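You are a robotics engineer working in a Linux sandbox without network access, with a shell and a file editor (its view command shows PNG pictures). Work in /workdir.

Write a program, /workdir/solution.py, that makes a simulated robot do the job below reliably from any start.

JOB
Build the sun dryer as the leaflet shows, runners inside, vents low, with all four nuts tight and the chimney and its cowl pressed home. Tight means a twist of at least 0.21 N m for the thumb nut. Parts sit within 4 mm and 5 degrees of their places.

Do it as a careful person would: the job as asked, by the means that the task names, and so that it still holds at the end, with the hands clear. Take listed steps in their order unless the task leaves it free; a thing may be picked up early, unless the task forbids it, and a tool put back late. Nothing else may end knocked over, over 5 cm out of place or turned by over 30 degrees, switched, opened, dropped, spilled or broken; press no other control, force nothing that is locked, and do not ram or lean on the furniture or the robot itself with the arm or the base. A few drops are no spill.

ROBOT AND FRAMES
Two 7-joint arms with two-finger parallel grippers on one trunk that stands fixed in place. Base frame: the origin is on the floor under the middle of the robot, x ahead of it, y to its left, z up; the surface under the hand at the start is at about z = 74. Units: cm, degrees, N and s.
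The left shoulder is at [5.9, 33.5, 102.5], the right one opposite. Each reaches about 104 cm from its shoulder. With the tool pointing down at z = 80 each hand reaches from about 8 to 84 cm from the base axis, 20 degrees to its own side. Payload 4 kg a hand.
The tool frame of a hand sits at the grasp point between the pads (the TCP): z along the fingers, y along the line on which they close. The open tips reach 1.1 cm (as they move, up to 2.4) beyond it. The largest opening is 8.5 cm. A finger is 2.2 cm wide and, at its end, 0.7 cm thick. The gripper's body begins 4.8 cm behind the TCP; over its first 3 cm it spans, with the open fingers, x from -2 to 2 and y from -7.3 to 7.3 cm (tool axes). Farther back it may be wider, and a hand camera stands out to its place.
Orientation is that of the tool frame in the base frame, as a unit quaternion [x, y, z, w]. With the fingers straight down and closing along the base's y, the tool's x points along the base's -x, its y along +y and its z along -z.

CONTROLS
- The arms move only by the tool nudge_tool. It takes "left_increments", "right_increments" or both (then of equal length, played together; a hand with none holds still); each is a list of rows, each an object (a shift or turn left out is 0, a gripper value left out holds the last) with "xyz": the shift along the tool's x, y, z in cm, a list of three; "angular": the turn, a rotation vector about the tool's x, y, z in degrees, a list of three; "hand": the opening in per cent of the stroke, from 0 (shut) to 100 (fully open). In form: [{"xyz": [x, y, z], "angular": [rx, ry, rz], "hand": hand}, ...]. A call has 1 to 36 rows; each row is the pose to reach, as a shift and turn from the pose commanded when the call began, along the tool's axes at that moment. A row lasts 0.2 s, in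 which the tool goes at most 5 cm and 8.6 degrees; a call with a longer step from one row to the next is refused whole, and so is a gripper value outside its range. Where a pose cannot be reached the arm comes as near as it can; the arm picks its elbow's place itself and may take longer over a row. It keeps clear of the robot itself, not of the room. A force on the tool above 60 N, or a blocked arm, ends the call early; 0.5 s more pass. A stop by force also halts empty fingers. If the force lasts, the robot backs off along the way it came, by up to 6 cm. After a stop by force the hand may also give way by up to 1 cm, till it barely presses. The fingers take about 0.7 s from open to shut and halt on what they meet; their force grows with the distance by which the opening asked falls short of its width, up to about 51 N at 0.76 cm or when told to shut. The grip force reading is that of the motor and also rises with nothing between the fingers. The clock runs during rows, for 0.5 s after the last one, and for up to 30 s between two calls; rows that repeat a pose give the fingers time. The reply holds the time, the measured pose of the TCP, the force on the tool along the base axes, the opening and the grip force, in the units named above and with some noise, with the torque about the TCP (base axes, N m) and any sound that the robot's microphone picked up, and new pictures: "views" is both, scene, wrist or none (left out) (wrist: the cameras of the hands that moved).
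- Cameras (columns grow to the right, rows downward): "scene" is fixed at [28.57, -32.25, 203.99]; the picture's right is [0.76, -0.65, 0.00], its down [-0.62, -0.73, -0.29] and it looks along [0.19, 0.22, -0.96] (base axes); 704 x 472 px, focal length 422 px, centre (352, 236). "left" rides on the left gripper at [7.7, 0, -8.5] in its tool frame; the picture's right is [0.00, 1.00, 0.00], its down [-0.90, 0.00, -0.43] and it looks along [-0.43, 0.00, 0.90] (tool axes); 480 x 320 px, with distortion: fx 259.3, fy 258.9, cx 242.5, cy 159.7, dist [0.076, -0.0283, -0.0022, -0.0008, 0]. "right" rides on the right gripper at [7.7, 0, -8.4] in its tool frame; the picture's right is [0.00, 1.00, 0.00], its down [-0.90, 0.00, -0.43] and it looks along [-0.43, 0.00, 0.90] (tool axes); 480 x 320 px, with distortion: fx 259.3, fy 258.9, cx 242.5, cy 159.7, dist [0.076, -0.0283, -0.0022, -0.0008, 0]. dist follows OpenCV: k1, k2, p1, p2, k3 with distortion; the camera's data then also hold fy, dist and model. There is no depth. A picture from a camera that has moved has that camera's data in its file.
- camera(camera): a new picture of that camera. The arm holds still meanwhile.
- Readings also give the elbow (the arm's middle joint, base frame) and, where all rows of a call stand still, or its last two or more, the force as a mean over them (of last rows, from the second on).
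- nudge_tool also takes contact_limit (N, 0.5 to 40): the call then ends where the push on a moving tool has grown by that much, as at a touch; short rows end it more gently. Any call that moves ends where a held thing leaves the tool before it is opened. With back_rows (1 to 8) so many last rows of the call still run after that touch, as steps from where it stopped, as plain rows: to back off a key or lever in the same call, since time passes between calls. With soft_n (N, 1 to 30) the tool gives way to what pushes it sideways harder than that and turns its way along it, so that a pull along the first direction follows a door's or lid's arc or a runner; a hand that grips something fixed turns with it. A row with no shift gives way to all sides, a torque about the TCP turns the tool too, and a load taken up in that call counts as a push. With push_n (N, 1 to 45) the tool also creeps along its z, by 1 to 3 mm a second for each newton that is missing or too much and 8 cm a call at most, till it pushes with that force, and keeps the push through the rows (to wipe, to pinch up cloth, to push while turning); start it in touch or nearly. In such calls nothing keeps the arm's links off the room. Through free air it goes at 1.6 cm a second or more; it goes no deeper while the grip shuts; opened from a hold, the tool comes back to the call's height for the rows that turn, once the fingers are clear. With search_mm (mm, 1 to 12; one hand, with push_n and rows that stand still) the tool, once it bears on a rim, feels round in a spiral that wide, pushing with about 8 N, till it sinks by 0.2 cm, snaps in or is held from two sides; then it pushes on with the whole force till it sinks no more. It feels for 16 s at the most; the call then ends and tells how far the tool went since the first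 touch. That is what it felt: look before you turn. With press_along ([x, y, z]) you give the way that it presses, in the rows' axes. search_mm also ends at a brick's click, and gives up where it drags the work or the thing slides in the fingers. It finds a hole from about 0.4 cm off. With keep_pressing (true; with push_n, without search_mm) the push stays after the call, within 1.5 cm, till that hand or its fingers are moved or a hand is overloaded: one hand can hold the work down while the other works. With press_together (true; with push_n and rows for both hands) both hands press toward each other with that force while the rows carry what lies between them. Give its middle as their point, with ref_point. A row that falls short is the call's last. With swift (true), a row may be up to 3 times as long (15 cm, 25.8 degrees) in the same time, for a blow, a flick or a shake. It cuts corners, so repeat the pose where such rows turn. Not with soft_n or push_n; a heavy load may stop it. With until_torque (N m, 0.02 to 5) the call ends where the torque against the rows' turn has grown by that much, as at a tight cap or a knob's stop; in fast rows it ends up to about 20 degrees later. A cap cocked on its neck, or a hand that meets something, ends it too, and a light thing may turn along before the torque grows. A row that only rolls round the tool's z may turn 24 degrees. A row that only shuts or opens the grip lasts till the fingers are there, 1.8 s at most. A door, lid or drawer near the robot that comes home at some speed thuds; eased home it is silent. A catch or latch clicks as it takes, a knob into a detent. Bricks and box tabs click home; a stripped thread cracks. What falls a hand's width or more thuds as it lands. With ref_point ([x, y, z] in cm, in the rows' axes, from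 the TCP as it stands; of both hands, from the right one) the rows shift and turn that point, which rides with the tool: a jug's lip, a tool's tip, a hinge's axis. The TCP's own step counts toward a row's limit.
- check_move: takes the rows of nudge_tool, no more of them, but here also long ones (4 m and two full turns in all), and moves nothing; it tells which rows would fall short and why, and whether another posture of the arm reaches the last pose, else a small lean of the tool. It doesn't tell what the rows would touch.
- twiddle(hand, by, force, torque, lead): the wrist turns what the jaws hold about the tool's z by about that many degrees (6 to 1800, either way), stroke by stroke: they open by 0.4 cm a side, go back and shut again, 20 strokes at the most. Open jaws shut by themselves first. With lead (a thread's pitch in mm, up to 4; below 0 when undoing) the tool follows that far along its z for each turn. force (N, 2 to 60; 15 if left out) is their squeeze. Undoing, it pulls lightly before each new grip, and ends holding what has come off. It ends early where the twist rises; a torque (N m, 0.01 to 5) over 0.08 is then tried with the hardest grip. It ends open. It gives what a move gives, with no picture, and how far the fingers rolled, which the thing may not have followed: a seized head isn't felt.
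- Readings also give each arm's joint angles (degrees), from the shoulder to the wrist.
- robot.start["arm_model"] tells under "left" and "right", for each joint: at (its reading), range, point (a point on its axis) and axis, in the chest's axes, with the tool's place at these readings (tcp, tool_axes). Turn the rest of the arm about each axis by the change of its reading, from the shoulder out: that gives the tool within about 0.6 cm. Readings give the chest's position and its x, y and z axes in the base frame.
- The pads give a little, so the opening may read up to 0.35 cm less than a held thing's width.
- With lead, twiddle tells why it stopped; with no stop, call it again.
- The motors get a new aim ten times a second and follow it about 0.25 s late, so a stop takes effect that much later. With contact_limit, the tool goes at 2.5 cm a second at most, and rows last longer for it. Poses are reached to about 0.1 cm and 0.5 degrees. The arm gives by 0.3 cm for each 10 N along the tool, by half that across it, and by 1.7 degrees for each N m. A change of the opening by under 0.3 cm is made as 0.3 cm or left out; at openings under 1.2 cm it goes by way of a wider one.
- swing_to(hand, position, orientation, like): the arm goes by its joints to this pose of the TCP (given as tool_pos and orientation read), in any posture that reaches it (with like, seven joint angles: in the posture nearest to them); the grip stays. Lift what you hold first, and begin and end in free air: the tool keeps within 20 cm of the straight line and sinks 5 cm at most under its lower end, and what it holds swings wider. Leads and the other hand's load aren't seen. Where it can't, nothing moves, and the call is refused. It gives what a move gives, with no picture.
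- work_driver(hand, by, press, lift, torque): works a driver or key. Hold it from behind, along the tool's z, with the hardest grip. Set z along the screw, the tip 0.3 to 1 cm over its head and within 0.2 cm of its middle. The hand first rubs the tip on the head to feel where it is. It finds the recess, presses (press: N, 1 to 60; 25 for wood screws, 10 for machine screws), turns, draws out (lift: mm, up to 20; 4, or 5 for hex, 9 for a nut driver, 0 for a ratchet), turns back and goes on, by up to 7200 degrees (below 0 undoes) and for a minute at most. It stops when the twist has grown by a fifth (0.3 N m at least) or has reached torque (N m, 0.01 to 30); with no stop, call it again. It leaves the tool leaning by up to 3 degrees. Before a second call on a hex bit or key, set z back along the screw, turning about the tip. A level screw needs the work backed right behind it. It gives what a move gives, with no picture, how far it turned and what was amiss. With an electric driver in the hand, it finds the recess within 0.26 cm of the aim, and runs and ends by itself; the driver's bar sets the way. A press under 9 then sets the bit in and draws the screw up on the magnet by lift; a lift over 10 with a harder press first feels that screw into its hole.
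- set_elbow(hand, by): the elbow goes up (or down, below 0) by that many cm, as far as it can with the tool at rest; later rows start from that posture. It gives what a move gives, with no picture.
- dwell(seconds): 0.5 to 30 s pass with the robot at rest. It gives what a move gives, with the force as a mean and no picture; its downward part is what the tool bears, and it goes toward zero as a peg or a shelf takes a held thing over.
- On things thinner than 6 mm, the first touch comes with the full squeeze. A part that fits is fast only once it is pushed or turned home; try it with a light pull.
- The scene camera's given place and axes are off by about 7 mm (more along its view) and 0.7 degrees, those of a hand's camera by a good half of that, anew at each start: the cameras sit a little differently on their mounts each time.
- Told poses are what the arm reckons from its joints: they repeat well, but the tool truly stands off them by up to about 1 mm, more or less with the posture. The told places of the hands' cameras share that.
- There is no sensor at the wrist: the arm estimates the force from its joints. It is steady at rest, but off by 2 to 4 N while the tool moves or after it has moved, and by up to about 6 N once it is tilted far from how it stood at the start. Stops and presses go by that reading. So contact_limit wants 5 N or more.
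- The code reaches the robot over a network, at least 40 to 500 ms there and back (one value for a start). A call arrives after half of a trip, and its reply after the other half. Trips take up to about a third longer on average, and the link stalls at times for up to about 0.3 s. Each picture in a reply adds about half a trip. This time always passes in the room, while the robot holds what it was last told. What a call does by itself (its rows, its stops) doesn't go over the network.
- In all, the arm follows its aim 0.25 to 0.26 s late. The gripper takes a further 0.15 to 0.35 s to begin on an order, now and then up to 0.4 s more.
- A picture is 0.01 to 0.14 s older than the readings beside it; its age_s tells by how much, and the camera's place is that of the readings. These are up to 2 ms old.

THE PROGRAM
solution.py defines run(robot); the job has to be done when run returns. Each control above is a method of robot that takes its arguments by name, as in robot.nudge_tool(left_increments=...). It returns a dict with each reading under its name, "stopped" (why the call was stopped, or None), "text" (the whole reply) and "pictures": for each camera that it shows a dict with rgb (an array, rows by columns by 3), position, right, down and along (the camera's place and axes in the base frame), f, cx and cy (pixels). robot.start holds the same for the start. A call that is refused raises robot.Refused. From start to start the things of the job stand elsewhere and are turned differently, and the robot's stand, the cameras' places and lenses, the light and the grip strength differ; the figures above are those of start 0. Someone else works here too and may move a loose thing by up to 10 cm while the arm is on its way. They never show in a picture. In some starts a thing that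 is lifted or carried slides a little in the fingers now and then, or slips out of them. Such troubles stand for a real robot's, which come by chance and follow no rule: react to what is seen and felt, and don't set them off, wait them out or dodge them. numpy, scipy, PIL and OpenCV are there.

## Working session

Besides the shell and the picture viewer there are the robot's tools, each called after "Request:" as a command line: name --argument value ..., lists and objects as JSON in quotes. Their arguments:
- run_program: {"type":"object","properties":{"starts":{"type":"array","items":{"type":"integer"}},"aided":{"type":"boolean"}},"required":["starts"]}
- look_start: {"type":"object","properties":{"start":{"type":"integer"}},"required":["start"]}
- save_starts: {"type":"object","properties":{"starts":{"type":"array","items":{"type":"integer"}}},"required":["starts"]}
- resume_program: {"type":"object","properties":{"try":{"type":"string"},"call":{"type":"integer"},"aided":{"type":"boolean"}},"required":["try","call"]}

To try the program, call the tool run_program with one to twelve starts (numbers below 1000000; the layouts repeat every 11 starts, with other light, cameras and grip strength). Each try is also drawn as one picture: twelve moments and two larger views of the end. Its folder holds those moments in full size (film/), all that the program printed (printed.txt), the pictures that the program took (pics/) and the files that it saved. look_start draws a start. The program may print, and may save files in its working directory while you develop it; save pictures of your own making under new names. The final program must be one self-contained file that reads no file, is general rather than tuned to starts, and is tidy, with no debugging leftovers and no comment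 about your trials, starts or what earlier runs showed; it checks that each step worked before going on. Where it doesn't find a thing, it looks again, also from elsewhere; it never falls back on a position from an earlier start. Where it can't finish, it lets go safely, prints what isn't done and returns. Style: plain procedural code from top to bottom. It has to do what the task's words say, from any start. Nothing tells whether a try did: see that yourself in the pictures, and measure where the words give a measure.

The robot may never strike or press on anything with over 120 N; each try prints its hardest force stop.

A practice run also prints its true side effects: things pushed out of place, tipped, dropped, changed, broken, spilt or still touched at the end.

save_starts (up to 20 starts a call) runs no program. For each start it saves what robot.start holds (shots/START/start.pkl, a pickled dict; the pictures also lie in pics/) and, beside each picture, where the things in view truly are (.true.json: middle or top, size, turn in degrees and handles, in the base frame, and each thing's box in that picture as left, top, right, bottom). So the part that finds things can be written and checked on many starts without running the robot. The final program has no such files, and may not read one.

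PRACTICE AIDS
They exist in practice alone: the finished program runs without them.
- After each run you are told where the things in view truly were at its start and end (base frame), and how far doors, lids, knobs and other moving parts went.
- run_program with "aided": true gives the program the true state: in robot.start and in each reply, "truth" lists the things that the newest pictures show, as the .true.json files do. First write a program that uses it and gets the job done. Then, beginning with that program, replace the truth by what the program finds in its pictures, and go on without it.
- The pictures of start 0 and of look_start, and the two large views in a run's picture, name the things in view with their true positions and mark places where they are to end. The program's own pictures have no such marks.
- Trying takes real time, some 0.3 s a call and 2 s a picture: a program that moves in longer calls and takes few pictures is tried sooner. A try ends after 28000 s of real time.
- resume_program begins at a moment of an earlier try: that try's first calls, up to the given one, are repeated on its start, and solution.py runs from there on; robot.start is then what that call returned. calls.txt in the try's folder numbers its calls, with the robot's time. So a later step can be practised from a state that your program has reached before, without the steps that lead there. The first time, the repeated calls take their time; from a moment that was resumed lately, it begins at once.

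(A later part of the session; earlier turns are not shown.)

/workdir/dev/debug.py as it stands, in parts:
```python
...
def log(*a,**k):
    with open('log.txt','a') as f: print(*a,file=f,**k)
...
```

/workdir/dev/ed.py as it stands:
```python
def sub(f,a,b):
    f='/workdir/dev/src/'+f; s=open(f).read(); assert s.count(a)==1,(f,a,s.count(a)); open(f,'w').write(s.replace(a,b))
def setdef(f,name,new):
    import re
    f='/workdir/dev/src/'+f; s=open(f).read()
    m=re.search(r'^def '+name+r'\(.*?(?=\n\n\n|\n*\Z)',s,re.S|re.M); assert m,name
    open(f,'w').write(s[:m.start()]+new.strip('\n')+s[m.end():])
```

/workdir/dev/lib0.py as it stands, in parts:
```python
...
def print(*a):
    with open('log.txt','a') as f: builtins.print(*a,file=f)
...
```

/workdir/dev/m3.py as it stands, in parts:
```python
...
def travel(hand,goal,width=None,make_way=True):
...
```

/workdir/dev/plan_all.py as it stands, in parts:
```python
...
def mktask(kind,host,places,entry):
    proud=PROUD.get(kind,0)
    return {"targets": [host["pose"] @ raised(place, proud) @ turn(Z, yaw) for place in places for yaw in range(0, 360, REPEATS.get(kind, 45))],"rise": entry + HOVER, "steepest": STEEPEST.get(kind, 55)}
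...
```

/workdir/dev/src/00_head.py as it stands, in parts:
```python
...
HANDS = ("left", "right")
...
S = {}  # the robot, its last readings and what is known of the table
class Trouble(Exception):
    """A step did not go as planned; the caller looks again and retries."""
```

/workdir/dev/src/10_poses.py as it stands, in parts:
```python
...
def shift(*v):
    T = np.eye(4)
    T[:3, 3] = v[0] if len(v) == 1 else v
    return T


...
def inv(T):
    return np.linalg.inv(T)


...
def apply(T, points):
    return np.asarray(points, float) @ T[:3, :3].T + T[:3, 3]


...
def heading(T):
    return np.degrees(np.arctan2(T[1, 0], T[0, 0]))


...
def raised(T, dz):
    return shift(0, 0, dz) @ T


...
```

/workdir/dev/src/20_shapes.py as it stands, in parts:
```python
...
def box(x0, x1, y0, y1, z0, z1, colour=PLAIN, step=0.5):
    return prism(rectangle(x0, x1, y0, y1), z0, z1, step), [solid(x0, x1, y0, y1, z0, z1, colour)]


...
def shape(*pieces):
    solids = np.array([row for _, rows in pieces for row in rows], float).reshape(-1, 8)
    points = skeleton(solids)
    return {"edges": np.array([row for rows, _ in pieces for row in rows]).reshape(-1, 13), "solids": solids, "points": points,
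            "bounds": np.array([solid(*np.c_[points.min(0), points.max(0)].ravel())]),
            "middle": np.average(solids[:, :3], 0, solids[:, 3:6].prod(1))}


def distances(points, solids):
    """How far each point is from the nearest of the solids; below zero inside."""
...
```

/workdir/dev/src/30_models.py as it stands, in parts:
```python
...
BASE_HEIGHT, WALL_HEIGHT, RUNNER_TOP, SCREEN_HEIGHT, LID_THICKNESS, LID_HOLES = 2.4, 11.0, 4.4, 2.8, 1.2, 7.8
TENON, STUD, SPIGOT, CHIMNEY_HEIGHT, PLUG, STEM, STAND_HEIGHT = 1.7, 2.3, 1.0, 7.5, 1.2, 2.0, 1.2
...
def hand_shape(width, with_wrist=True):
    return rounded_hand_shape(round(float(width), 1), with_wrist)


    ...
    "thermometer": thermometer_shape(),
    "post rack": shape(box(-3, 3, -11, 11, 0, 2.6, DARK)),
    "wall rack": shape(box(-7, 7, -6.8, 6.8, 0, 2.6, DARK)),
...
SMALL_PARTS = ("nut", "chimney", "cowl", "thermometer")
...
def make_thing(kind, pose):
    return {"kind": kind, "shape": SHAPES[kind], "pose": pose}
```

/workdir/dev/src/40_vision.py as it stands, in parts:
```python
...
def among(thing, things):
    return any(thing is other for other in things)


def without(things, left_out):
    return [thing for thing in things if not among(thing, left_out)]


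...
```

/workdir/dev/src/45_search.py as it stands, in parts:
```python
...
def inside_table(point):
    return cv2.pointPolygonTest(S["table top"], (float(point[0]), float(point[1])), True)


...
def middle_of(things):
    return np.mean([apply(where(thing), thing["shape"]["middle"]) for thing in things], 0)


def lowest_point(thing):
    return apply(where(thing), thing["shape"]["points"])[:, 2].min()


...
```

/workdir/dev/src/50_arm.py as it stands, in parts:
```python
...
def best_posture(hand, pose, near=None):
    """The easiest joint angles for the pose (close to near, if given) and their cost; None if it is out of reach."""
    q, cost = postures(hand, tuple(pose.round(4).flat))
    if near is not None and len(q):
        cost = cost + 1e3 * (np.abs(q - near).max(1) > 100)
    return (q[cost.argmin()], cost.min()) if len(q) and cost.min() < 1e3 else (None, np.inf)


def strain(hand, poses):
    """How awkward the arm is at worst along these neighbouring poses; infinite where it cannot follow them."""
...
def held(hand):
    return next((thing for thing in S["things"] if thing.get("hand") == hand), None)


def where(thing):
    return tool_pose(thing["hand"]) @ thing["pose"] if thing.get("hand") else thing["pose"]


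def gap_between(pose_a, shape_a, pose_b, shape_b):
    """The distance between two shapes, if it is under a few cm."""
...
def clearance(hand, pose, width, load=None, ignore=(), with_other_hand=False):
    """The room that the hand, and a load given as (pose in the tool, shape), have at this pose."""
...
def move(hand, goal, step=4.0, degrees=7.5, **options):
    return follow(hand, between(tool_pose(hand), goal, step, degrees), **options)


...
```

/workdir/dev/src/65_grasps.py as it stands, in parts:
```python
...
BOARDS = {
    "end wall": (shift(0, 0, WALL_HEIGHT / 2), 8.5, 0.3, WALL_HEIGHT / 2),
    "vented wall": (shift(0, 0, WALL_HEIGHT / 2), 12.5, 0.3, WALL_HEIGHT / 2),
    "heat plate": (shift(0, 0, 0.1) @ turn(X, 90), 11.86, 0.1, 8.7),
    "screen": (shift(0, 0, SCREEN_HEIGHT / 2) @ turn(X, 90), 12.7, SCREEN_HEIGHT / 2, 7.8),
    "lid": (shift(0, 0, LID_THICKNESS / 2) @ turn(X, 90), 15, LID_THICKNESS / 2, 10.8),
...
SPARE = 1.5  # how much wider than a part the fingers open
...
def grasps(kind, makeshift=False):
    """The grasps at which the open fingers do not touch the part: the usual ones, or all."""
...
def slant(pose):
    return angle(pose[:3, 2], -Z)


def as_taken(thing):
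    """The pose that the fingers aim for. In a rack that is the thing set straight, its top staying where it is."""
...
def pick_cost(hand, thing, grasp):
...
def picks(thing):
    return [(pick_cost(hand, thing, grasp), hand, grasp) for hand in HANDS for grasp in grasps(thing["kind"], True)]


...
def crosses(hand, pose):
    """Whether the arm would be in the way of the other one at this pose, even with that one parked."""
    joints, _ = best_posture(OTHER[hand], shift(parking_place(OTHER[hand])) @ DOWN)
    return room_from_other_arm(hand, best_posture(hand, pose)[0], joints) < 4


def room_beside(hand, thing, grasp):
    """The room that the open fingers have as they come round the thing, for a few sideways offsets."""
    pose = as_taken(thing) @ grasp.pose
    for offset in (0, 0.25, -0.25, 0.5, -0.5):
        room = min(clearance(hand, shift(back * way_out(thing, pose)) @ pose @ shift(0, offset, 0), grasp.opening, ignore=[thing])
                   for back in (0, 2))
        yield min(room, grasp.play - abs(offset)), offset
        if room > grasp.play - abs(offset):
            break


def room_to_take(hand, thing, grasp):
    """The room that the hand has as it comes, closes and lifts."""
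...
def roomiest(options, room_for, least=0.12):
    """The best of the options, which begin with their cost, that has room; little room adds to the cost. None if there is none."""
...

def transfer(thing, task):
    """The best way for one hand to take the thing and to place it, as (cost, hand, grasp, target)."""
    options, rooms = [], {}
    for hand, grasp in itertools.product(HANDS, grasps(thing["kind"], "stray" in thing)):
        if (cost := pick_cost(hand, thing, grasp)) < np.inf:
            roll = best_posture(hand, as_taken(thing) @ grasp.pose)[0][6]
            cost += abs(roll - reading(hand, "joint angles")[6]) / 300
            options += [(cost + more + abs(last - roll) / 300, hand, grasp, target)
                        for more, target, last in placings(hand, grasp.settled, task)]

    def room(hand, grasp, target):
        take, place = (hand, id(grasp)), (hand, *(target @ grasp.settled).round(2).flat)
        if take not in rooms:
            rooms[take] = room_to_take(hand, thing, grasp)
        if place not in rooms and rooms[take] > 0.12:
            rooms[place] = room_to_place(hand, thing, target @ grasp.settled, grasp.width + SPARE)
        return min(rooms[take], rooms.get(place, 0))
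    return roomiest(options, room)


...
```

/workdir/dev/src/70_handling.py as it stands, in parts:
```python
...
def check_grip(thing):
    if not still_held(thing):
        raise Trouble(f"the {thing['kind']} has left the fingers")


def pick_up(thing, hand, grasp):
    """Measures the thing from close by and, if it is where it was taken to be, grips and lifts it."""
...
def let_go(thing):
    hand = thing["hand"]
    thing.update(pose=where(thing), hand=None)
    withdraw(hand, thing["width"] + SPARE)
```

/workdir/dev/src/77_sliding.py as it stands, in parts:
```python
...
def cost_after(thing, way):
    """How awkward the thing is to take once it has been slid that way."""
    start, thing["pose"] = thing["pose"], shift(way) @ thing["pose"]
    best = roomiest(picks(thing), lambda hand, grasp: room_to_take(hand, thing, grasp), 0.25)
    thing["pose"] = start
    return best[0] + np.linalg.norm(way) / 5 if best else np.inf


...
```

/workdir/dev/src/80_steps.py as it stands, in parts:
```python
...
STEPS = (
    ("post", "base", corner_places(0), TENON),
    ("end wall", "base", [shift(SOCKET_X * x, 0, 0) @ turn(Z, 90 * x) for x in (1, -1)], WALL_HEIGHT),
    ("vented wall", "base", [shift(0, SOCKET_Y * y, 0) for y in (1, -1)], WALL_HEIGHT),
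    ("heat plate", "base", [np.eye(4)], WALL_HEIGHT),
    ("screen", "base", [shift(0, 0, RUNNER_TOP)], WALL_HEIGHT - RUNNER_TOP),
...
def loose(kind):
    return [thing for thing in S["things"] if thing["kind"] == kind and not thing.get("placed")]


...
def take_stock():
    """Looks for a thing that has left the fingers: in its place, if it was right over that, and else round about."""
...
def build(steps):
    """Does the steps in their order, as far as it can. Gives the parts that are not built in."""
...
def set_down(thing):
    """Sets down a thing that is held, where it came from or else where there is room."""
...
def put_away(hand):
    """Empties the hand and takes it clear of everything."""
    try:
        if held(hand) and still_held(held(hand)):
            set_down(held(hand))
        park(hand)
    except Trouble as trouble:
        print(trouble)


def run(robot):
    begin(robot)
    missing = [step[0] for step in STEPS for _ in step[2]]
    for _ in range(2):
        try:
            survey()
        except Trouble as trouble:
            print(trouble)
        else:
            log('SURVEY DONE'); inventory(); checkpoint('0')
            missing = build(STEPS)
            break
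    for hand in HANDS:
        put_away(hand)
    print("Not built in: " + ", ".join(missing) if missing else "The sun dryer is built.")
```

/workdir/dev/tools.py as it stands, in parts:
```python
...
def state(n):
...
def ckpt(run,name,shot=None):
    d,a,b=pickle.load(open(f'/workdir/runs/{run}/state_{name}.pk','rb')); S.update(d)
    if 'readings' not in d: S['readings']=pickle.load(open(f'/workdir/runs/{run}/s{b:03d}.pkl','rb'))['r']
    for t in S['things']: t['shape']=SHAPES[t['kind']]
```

```bash
cd /workdir; cat > dev/t.py <<'E'
from plan_all import *
ckpt('024_start38','7'); 
for t in S['things']:
    print(t['kind'],t['pose'][:3,3].round(1),round(heading(t['pose'])),t.get('placed',''),t.get('stray',''))
t=min(loose('nut'),key=lambda t:abs(t['pose'][0,3]-70.4)); k=7; _,hk,places,entry=STEPS[k]; task=mktask('nut',S['base'],places,entry)
t['stray']=True
t0=time.time()
P=[p for p in picks(t) if p[0]<np.inf]; print(len(P),time.time()-t0)
rows=[]
for c,h,g in sorted(P,key=lambda p:p[0]):
    pose=as_taken(t)@g.pose
    r=max(room_beside(h,t,g))[0]
    if r>-0.1: rows.append((round(c,1),h,round(slant(pose)),pose[:3,2].round(2),round(pose[2,3],2),round(r,2),crosses(h,pose),round(room_to_take(h,t,g),2)))
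for r in rows[:25]: print(r)
print(len(rows),time.time()-t0)
E
cd dev; timeout 500 python3 t.py
```

```text
base [ 55.1 -13.5  76.2] -91 True 
lid [ 54.9 -13.4  87.2] -91 True 
heat plate [ 55.1 -13.5  76.2] 90 True 
screen [ 55.1 -13.5  80.6] 90 True 
screen [ 55.1 -13.5  83.4] -90 True 
leaflet [90.  27.7 74. ] 0  
post [ 64.1 -26.8  76.2] 90 True 
post [ 45.7 -26.6  76.2] 0 True 
post [64.4 -0.3 76.3] -180 True 
post [45.9 -0.2 76.2] -91 True 
post rack [ 66.8 -37.6  74. ] -86  
end wall [ 55.  -26.6  76.2] -1 True 
end wall [55.2 -0.3 76.2] 179 True 
vented wall [ 45.9 -13.4  76.2] 89 True 
vented wall [ 64.2 -13.6  76.2] 90 True 
wall rack [ 76.4 -14.5  74. ] 74  
nut stand [50.   9.2 74. ] -172  
block [36.6 -4.8 74. ] 0  
nut [54.7  9.8 75.2] -6  
nut [70.4 -1.9 74. ] 6  
nut [76.3 12.5 74. ] 15  
nut [36.3  6.5 74. ] 13  
chimney [ 45.4 -40.9  75.8] -114  
cowl [ 37.2 -31.5  74. ] 0  
thermometer [ 36.7 -14.5  74. ] 0  
328 0.6013047695159912
(np.float64(2.7), 'right', 45, array([-0.08,  0.7 , -0.71]), np.float64(76.43), np.float64(-0.04), np.False_, np.float64(-0.04))
(np.float64(3.1), 'right', 45, array([-0.08,  0.7 , -0.71]), np.float64(76.6), np.float64(0.11), np.False_, np.float64(-1.41))
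(np.float64(3.5), 'right', 45, array([-0.08,  0.7 , -0.71]), np.float64(76.78), 0.25, np.False_, np.float64(-1.41))
3 19.765981674194336
```

```bash
cd /workdir; ls runs | tail -20; ls runs/024_start38 | head -30
```

```text
021_start19
021_start20
021_start21
022_start12
022_start16
022_start17
022_start19
022_start20
023_start23
023_start24
023_start27
023_start28
023_start30
023_start31
024_start33
024_start34
024_start35
024_start36
024_start37
024_start38
calls.txt
film
film.png
log.txt
pics
printed.txt
s001.pkl
s002.pkl
s003.pkl
s004.pkl
s005.pkl
s006.pkl
s007.pkl
s008.pkl
s009.pkl
s010.pkl
s011.pkl
s012.pkl
s013.pkl
s014.pkl
s015.pkl
s016.pkl
s017.pkl
s018.pkl
s019.pkl
s020.pkl
s021.pkl
s022.pkl
s023.pkl
s024.pkl
```

```bash
cd /workdir; cat > dev/t.py <<'E'
from plan_all import *
ckpt('024_start38','7'); 
t=min(loose('nut'),key=lambda t:abs(t['pose'][0,3]-70.4)); k=7; _,hk,places,entry=STEPS[k]; task=mktask('nut',S['base'],places,entry)
t['stray']=True
print(S['table'],t['pose'].round(2))
for g in grasps('nut',True):
    pose=as_taken(t)@g.pose
    if abs(pose[1,1])>0.9 and pose[0,0]>0 and slant(pose)<35 and g.penalty<0.5:
        gaps={o['kind']:round(gap_between(pose,hand_shape(g.opening),where(o),o['shape']),2) for o in S['things'] if o is not t}
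        print(pose[:3,2].round(2),pose[:3,0].round(2),[round(pick_cost(h,t,g),1) for h in HANDS],{k:v for k,v in gaps.items() if v<1}, [best_posture(h,pose)[0] for h in HANDS])
E
cd dev; timeout 500 python3 t.py
```

```text
74.0 [[ 0.99 -0.11 -0.   70.42]
 [ 0.11  0.99 -0.   -1.92]
 [ 0.    0.    1.   74.  ]
 [ 0.    0.    0.    1.  ]]
[-0.5  -0.06 -0.87] [ 0.86  0.1  -0.5 ] [inf, inf] {'wall rack': np.float64(0.18)} [None, None]
[-0.5  -0.06 -0.87] [ 0.86  0.1  -0.5 ] [inf, inf] {'wall rack': np.float64(0.4)} [None, None]
[-0.26 -0.03 -0.97] [ 0.96  0.11 -0.26] [inf, inf] {'wall rack': np.float64(0.66)} [None, None]
[-0.26 -0.03 -0.97] [ 0.96  0.11 -0.26] [inf, inf] {'wall rack': np.float64(0.66)} [None, None]
[ 0.  0. -1.] [0.99 0.11 0.  ] [np.float64(inf), np.float64(0.3)] {'lid': np.float64(-1.53), 'end wall': np.float64(0.47), 'vented wall': np.float64(-0.31), 'wall rack': np.float64(0.67)} [None, array([ 23.795,  74.981, -10.33 ,  25.87 ,  10.155,  79.502, -22.022])]
[ 0.  0. -1.] [0.99 0.11 0.  ] [np.float64(inf), np.float64(0.7)] {'lid': np.float64(-1.53), 'end wall': np.float64(0.47), 'vented wall': np.float64(-0.31), 'wall rack': np.float64(0.67)} [None, array([ 23.803,  74.837, -10.334,  25.739,  10.144,  79.775, -22.007])]
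[ 0.26  0.03 -0.97] [0.96 0.11 0.26] [np.float64(0.3), np.float64(0.3)] {'lid': np.float64(-2.64), 'screen': np.float64(-1.29), 'end wall': np.float64(-0.16), 'vented wall': np.float64(-1.37), 'wall rack': np.float64(0.68)} [array([ 28.645,  65.45 , -10.985,  50.594,  23.913,  54.587, -50.894]), array([ 23.424,  61.322, -11.392,  60.507,  21.541,  46.334, -34.672])]
[ 0.26  0.03 -0.97] [0.96 0.11 0.26] [np.float64(0.7), np.float64(0.7)] {'lid': np.float64(-2.83), 'screen': np.float64(-1.29), 'end wall': np.float64(-0.16), 'vented wall': np.float64(-1.37), 'wall rack': np.float64(0.7)} [array([ 28.662,  65.187, -11.006,  50.725,  23.886,  54.726, -50.903]), array([ 23.423,  61.047, -11.42 ,  60.647,  21.507,  46.473, -34.671])]
[ 0.5   0.06 -0.87] [0.86 0.1  0.5 ] [np.float64(1.0), np.float64(1.0)] {'base': np.float64(0.84), 'lid': np.float64(-2.33), 'screen': np.float64(-3.05), 'end wall': np.float64(-1.95), 'vented wall': np.float64(-3.01), 'wall rack': np.float64(0.71)} [array([ 31.749,  60.563, -11.5  ,  69.839,  52.588,  38.239, -81.045]), array([ 21.516,  57.055, -17.962,  80.861,  64.231,  28.505, -75.722])]
[ 0.5   0.06 -0.87] [0.86 0.1  0.5 ] [np.float64(1.4), np.float64(1.4)] {'base': np.float64(0.91), 'lid': np.float64(-2.56), 'screen': np.float64(-2.97), 'end wall': np.float64(-1.95), 'vented wall': np.float64(-3.2), 'wall rack': np.float64(0.77)} [array([ 31.797,  60.264, -11.534,  70.082,  52.54 ,  38.334, -81.08 ]), array([ 21.507,  56.739, -18.027,  81.132,  64.158,  28.586, -75.73 ])]
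```

```bash
cd /workdir; cat dev/ed.py; cat > dev/e1.py <<'E'
exec(open('/workdir/dev/ed.py').read())
sub('65_grasps','        if room > grasp.play - abs(offset):\n','        if not -0.6 < room < grasp.play - abs(offset):\n')
sub('65_grasps','def transfer(thing, task):','''def best_pick(thing, least=0.12):
    """The best way to take the thing, whatever is to be done with it, as (cost, hand, grasp)."""
    return roomiest(picks(thing), lambda hand, grasp: room_to_take(hand, thing, grasp), least)


def transfer(thing, task):''')
sub('77_sliding','    best = roomiest(picks(thing), lambda hand, grasp: room_to_take(hand, thing, grasp), 0.25)\n','    best = best_pick(thing, 0.25)\n')
sub('30_models','    "post rack":','    "dryer": shape(box(-15, 15, -10.8, 10.8, 0, WALL_HEIGHT + STUD)),\n    "post rack":')
setdef('80_steps','set_down','''def set_down(thing, first_choices=()):
    """Sets down a thing that is held: at one of these poses, or else where there is room on the table."""
    hand, others = thing["hand"], without(S["things"], [thing])
    lying = shift(-middle_of([thing]) * [1, 1, 0]) @ raised(where(thing), S["table"] - lowest_point(thing))
    places = [(0, pose) for pose in first_choices]
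    for spot in itertools.product(range(30, 70, 3), range(-60, 45, 3), [S["table"]]):
        gap = min(distances(apply(inv(where(other)), [spot]), other["shape"]["solids"])[0] for other in others)
        places += [(20 - min(gap, 14), shift(*spot[:2], 0) @ lying)] * int(inside_table(np.array(spot)) > 8)
    options = [(cost + strain(hand, [place @ inv(thing["pose"])]), raised(place, 4) @ inv(thing["pose"])) for cost, place in places]
    load, width = (thing["pose"], thing["shape"]), thing["width"] + SPARE
    way = roomiest(options, lambda pose: not crosses(hand, pose) and clearance(hand, pose, width, load) - 0.2)
    if not way:
        raise Trouble(f"there is no room to set the {thing['kind']} down")
    travel(hand, way[1])
    move(hand, raised(way[1], -4), step=0.4, contact_limit=7)
    check_grip(thing)
    let_go(thing)


def shut_in(thing):
    """Whether the finished dryer would leave no room to take the thing."""
    present = S["things"]
    S["things"] = [other for other in present if other["kind"] not in ("post", *BOARDS)] + [make_thing("dryer", S["base"]["pose"])]
    way = best_pick(thing, 0.3)
    S["things"] = present
    return not way


def make_room():
    """Moves the small parts that the dryer would shut in to where they can be taken later."""
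    for thing in [part for kind in SMALL_PARTS for part in loose(kind) if shut_in(part)]:
        for _ in range(4):
            try:
                take_stock()
                if not thing.get("hand") and among(thing, S["things"]) and shut_in(thing) and (way := best_pick(thing)):
                    log('MOVE ASIDE',thing['kind'],way[1],'%.1f'%way[0])
                    pick_up(thing, *way[1:])
                if thing.get("hand"):
                    set_down(thing)
                break
            except Trouble as trouble:
                print(trouble)
                log('TROUBLE',trouble)
''')
sub('80_steps','            set_down(held(hand))\n','            set_down(held(hand), held(hand)["taken from"][:1])\n')
sub('80_steps','            missing = build(STEPS)\n','            make_room()\n            missing = build(STEPS)\n')
E
python3 dev/e1.py; grep -n "def inside_table" -A6 dev/src/*.py; cat > dev/t.py <<'E'
from plan_all import *
for n in range(11):
    state(n); t0=time.time(); out=[]
    for k in SMALL_PARTS:
        for t in loose(k):
            if shut_in(t):
                w=best_pick(t); out.append((k,t['pose'][:2,3].round(1),w and (round(w[0],1),w[1],round(slant(as_taken(t)@w[2].pose)),round(room_to_take(w[1],t,w[2]),2))))
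    print(n,out,'%.0fs'%(time.time()-t0),flush=True)
ckpt('024_start38','0')
for t in loose('nut'):
    if shut_in(t):
        w=best_pick(t); print(t['pose'][:2,3].round(1),w and (round(w[0],1),w[1],round(slant(as_taken(t)@w[2].pose)),round(room_to_take(w[1],t,w[2]),2)))
E
cd dev; timeout 550 python3 t.py
```

```text
def sub(f,a,b):
    f='/workdir/dev/src/'+f; s=open(f).read(); assert s.count(a)==1,(f,a,s.count(a)); open(f,'w').write(s.replace(a,b))
def setdef(f,name,new):
    import re
    f='/workdir/dev/src/'+f; s=open(f).read()
    m=re.search(r'^def '+name+r'\(.*?(?=\n\n\n|\n*\Z)',s,re.S|re.M); assert m,name
    open(f,'w').write(s[:m.start()]+new.strip('\n')+s[m.end():])
dev/src/45_search.py:63:def inside_table(point):
dev/src/45_search.py-64-    return cv2.pointPolygonTest(S["table top"], (float(point[0]), float(point[1])), True)
dev/src/45_search.py-65-
dev/src/45_search.py-66-
dev/src/45_search.py-67-def main_colour(thing):
dev/src/45_search.py-68-    solids = thing["shape"]["solids"]
dev/src/45_search.py-69-    return np.bincount(solids[:, 7].astype(int), solids[:, 3:6].prod(1) * (solids[:, 7] != PLAIN)).argmax()Traceback (most recent call last):
  File "/workdir/dev/e1.py", line 2, in <module>
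    sub('65_grasps','        if room > grasp.play - abs(offset):\n','        if not -0.6 < room < grasp.play - abs(offset):\n')
    ~~~^^^^^^^^^^^^^^^^^^^^^^^^^^^^^^^^^^^^^^^^^^^^^^^^^^^^^^^^^^^^^^^^^^^^^^^^^^^^^^^^^^^^^^^^^^^^^^^^^^^^^^^^^^^^^^^^^^^^^^^^
  File "<string>", line 2, in sub
FileNotFoundError: [Errno 2] No such file or directory: '/workdir/dev/src/65_grasps'
Traceback (most recent call last):
  File "/workdir/dev/t.py", line 6, in <module>
    if shut_in(t):
       ^^^^^^^
NameError: name 'shut_in' is not defined
```

```bash
cd /workdir; sed -i "s#f='/workdir/dev/src/'+f;#f='/workdir/dev/src/'+f.replace('.py','')+'.py';#" dev/ed.py; python3 dev/e1.py; cd dev; timeout 550 python3 t.py
```

```text
0 [] 5s
1 [] 6s
2 [] 3s
3 [] 3s
4 [] 3s
5 [('nut', array([70.3, -2.1]), (np.float64(1.1), 'right', 15, np.float64(0.62)))] 4s
6 [] 3s
7 [] 5s
8 [('thermometer', array([35.6,  6. ]), None)] 5s
9 [] 4s
10 [] 3s
[70.4 -1.9] (np.float64(1.1), 'right', 15, np.float64(0.6))
```

```bash
cd /workdir; sed -i 's/and (way := best_pick(thing)):/and (way := best_pick(thing, 0.3)):/' dev/src/80_steps.py; cat dev/m0.py dev/m3.py dev/d.py dev/m1.py dev/build.sh dev/lg.sh dev/sum.sh; cat dev/debug.py
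```

```text
def spin_nut(hand,nut,degrees):
    nut['turned']=2000; return 'skipped'
def bears_twist(hand): return True
# stress: let go of parts on the way (dev only)
DROPS={}
def _layout():
    B=[(49.2,-9.9),(51.4,-8.7),(50,-15),(49.8,-14.2),(50,-15.01),(55,-13.4),(49.3,-15.3),(50.3,-9.4),(51,-6.4),(45.2,-19.5),(55.6,-20.7)]
    C=[(42,-35.4),(32.7,-23.9),(31,-44.4),(30.6,-11.9),(34.8,-10.2),(45.4,-41),(32,-30.1),(31,-19.7),(32.7,-16.6),(24,-29.4),(37.2,-47.2)]
    if 'L' not in S:
        c=next(t for t in S['things'] if t['kind']=='chimney')['pose'][:2,3]
        S['L']=int(np.argmin(np.linalg.norm(np.array(B)-S['base']['pose'][:2,3],axis=1)+np.linalg.norm(np.array(C)-c,axis=1)))
    return S['L']
_travel=travel
def travel(hand,goal,width=None,make_way=True):
    t=held(hand)
    if t and _tb.extract_stack()[-2].name=='install':
        todo=DROPS.get(_layout(),{})
        if t['kind'] in todo:
            share=todo.pop(t['kind']); plan=plan_way(hand,goal,opening_of(hand))
            if plan and plan[2]>4:
                way=sum(plan[0],[]); follow(hand,way[:max(1,int(len(way)*share))]); log('DEVDROP',t['kind'],where(t)[:3,3])
                set_opening(hand,t['width']+1); command('dwell',seconds=0.5); set_opening(hand,0); raise Trouble('dev drop')
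            todo[t['kind']]=share
    return _travel(hand,goal,width,make_way)
DROPS.update({5:{'screen':0.6,'nut':0.6,'cowl':0.5},6:{'post':0.4,'lid':0.6,'thermometer':0.5},1:{'vented wall':0.3,'heat plate':0.7,'chimney':0.8},2:{'end wall':0.7,'vented wall':0.6}})
def run(robot):
    resume(robot,'011_start1/state_7.pk')
    log(build(STEPS[7:]))
    for hand in HANDS: put_away(hand)
#!/bin/bash
# build.sh [main.py] : sources (+ debug + a dev main); without a main the log lines are stripped
cd /workdir
if [ -n "$1" ]; then cat dev/src/*.py dev/debug.py "$@" > solution.py; else cat dev/src/*.py | grep -vE '^\s*log\(' > solution.py; fi
python3 -c "compile(open('/workdir/solution.py').read(),'s','exec')"
#!/bin/bash
# lg.sh run : the summary lines of a log (no plain moves)
grep -vE '^#.*(\] *$|photo)' /workdir/runs/$1/log.txt | sed -E 's/ (e|T|q)=\[[^]]*\]//g; s/; the commanded pose.*//; s/the force on the tool changed by as much as was asked/contact/; s/stopped in row/row/; s/ rt=[0-9]+//; s/\{[^}]*\}//; s/  +/ /g' | cut -c1-${2:-170}
#!/bin/bash
# sum.sh run... : troubles, relays, searches and the end of each run
for r in "$@"; do echo "== $r $(grep -E '^#[0-9]+ t=' /workdir/runs/$r/log.txt | tail -1 | cut -d' ' -f1-3)"; dev/lg.sh $r | grep -E 'TROUBLE|RELAY|searched|second look|STEP DONE|SURVEY|REFUSED|left the tool|dryer seen|thud|crack' | sed -E 's/STEP DONE (.*)/<\1>/; s/searched.*/s/' | tr '\n' ';' | cut -c1-1500; echo; tail -4 /workdir/runs/$r/printed.txt | grep -E 'built|Error|File' | cut -c1-250; done
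# ---- dev-only instrumentation
import pickle as _pk, time as _time, traceback as _tb, os as _os
np.set_printoptions(precision=2,suppress=True,linewidth=200)
_T0=_time.time(); _N=[0,0]
def log(*a,**k):
    with open('log.txt','a') as f: print(*a,file=f,**k)
_command=command
def command(name,**k):
    want=None
    for h in HANDS:
        if h+'_increments' in k:
            row=k[h+'_increments'][-1]; want=tool_pose(h)@shift(row.get('xyz',[0,0,0]))@turn(row.get('angular',[0,0,0]))
    try: r=_command(name,**k)
    except Trouble as e:
        log('REFUSED',name,e); raise
    _N[0]+=1
    h='left' if 'left_increments' in k else 'right' if 'right_increments' in k else k.get('hand')
    st=[f.name for f in _tb.extract_stack()[:-1] if f.name not in('_run_module_as_main','_run_code','command','follow','move','<module>','run','<lambda>','<genexpr>','<listcomp>')][-3:]
    if name=='camera': _N.append(r); del _N[2:-1]
    elif h in HANDS and 'left_tool_pos' in r:
        o={a:b for a,b in k.items() if not a.endswith('increments') and a not in('hand','position','orientation','like')}
        e='' if want is None else 'e=%s'%np.r_[(tool_pose(h)-want)[:3,3],rotvec(tool_pose(h)@inv(want))].round(2).tolist()
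        log(f"#{_N[0]} t={r['t']} rt={_time.time()-_T0:.0f} {'/'.join(st)} {h[0]} {name[:5]} n={len(k.get(h+'_increments',[]))} {o or ''} p={r[h+'_tool_pos']} {e} F={r[h+'_wrist_force']} T={r[h+'_wrist_torque']} w={r[h+'_grip_width']} q={np.round(r[h+'_joint angles']).astype(int).tolist()} {r['stopped'] or ''}",
            *[l for l in r['text'].split('\n') if not l.startswith(('left_','right_','t:','chest','stopped','left joints allow','right joints allow'))])
    return r
_photo=photo
def photo(hand):
    s=_photo(hand); _N[1]+=1; r=_N[-1]; s['name']='s%03d'%_N[1]
    _pk.dump(dict(pic=r['pictures'][hand],hand=hand,r={k:v for k,v in S['readings'].items() if k not in('pictures','text','truth','arm_model')},truth=r.get('truth'),
        mount=S['mount'],err=S['mount error'],table=S['table'],things=[{k:v for k,v in t.items() if k in('kind','pose','hand','placed','width','stray')} for t in S['things']]),open(s['name']+'.pkl','wb'))
    log(f"#{_N[0]} photo {hand} {s['name']}")
    return s
K6=np.array([1,1,1,57.3,57.3,57.3])
def checkpoint(name):
    for t in S['things']: t.pop('failed',None)
    d={k:v for k,v in S.items() if k not in('robot','readings')}; d['readings']={k:v for k,v in S['readings'].items() if k not in('pictures','truth','arm_model')}
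    _pk.dump((d,_N[0],_N[1]),open(f'state_{name}.pk','wb')); log('CHECKPOINT',name,'call',_N[0])
def resume(robot,path):
    d,_N[0],_N[1]=_pk.load(open('/workdir/runs/'+path,'rb')); S.update(d); S['robot']=robot; S.setdefault('heard','')
    S['readings']=robot.start if 'left_tool_pos' in robot.start else _command('dwell',seconds=0.5)
    for t in S['things']:
        if t['kind'] in SHAPES: t['shape']=SHAPES[t['kind']]
def inventory():
    for t in S['things']: log(t['kind'],where(t)[:3,3],'yaw %.1f tip %.1f seen %.2f'%(heading(where(t)),tipped(t),t.get('seen',0)),'placed' if t.get('placed') else '')
```

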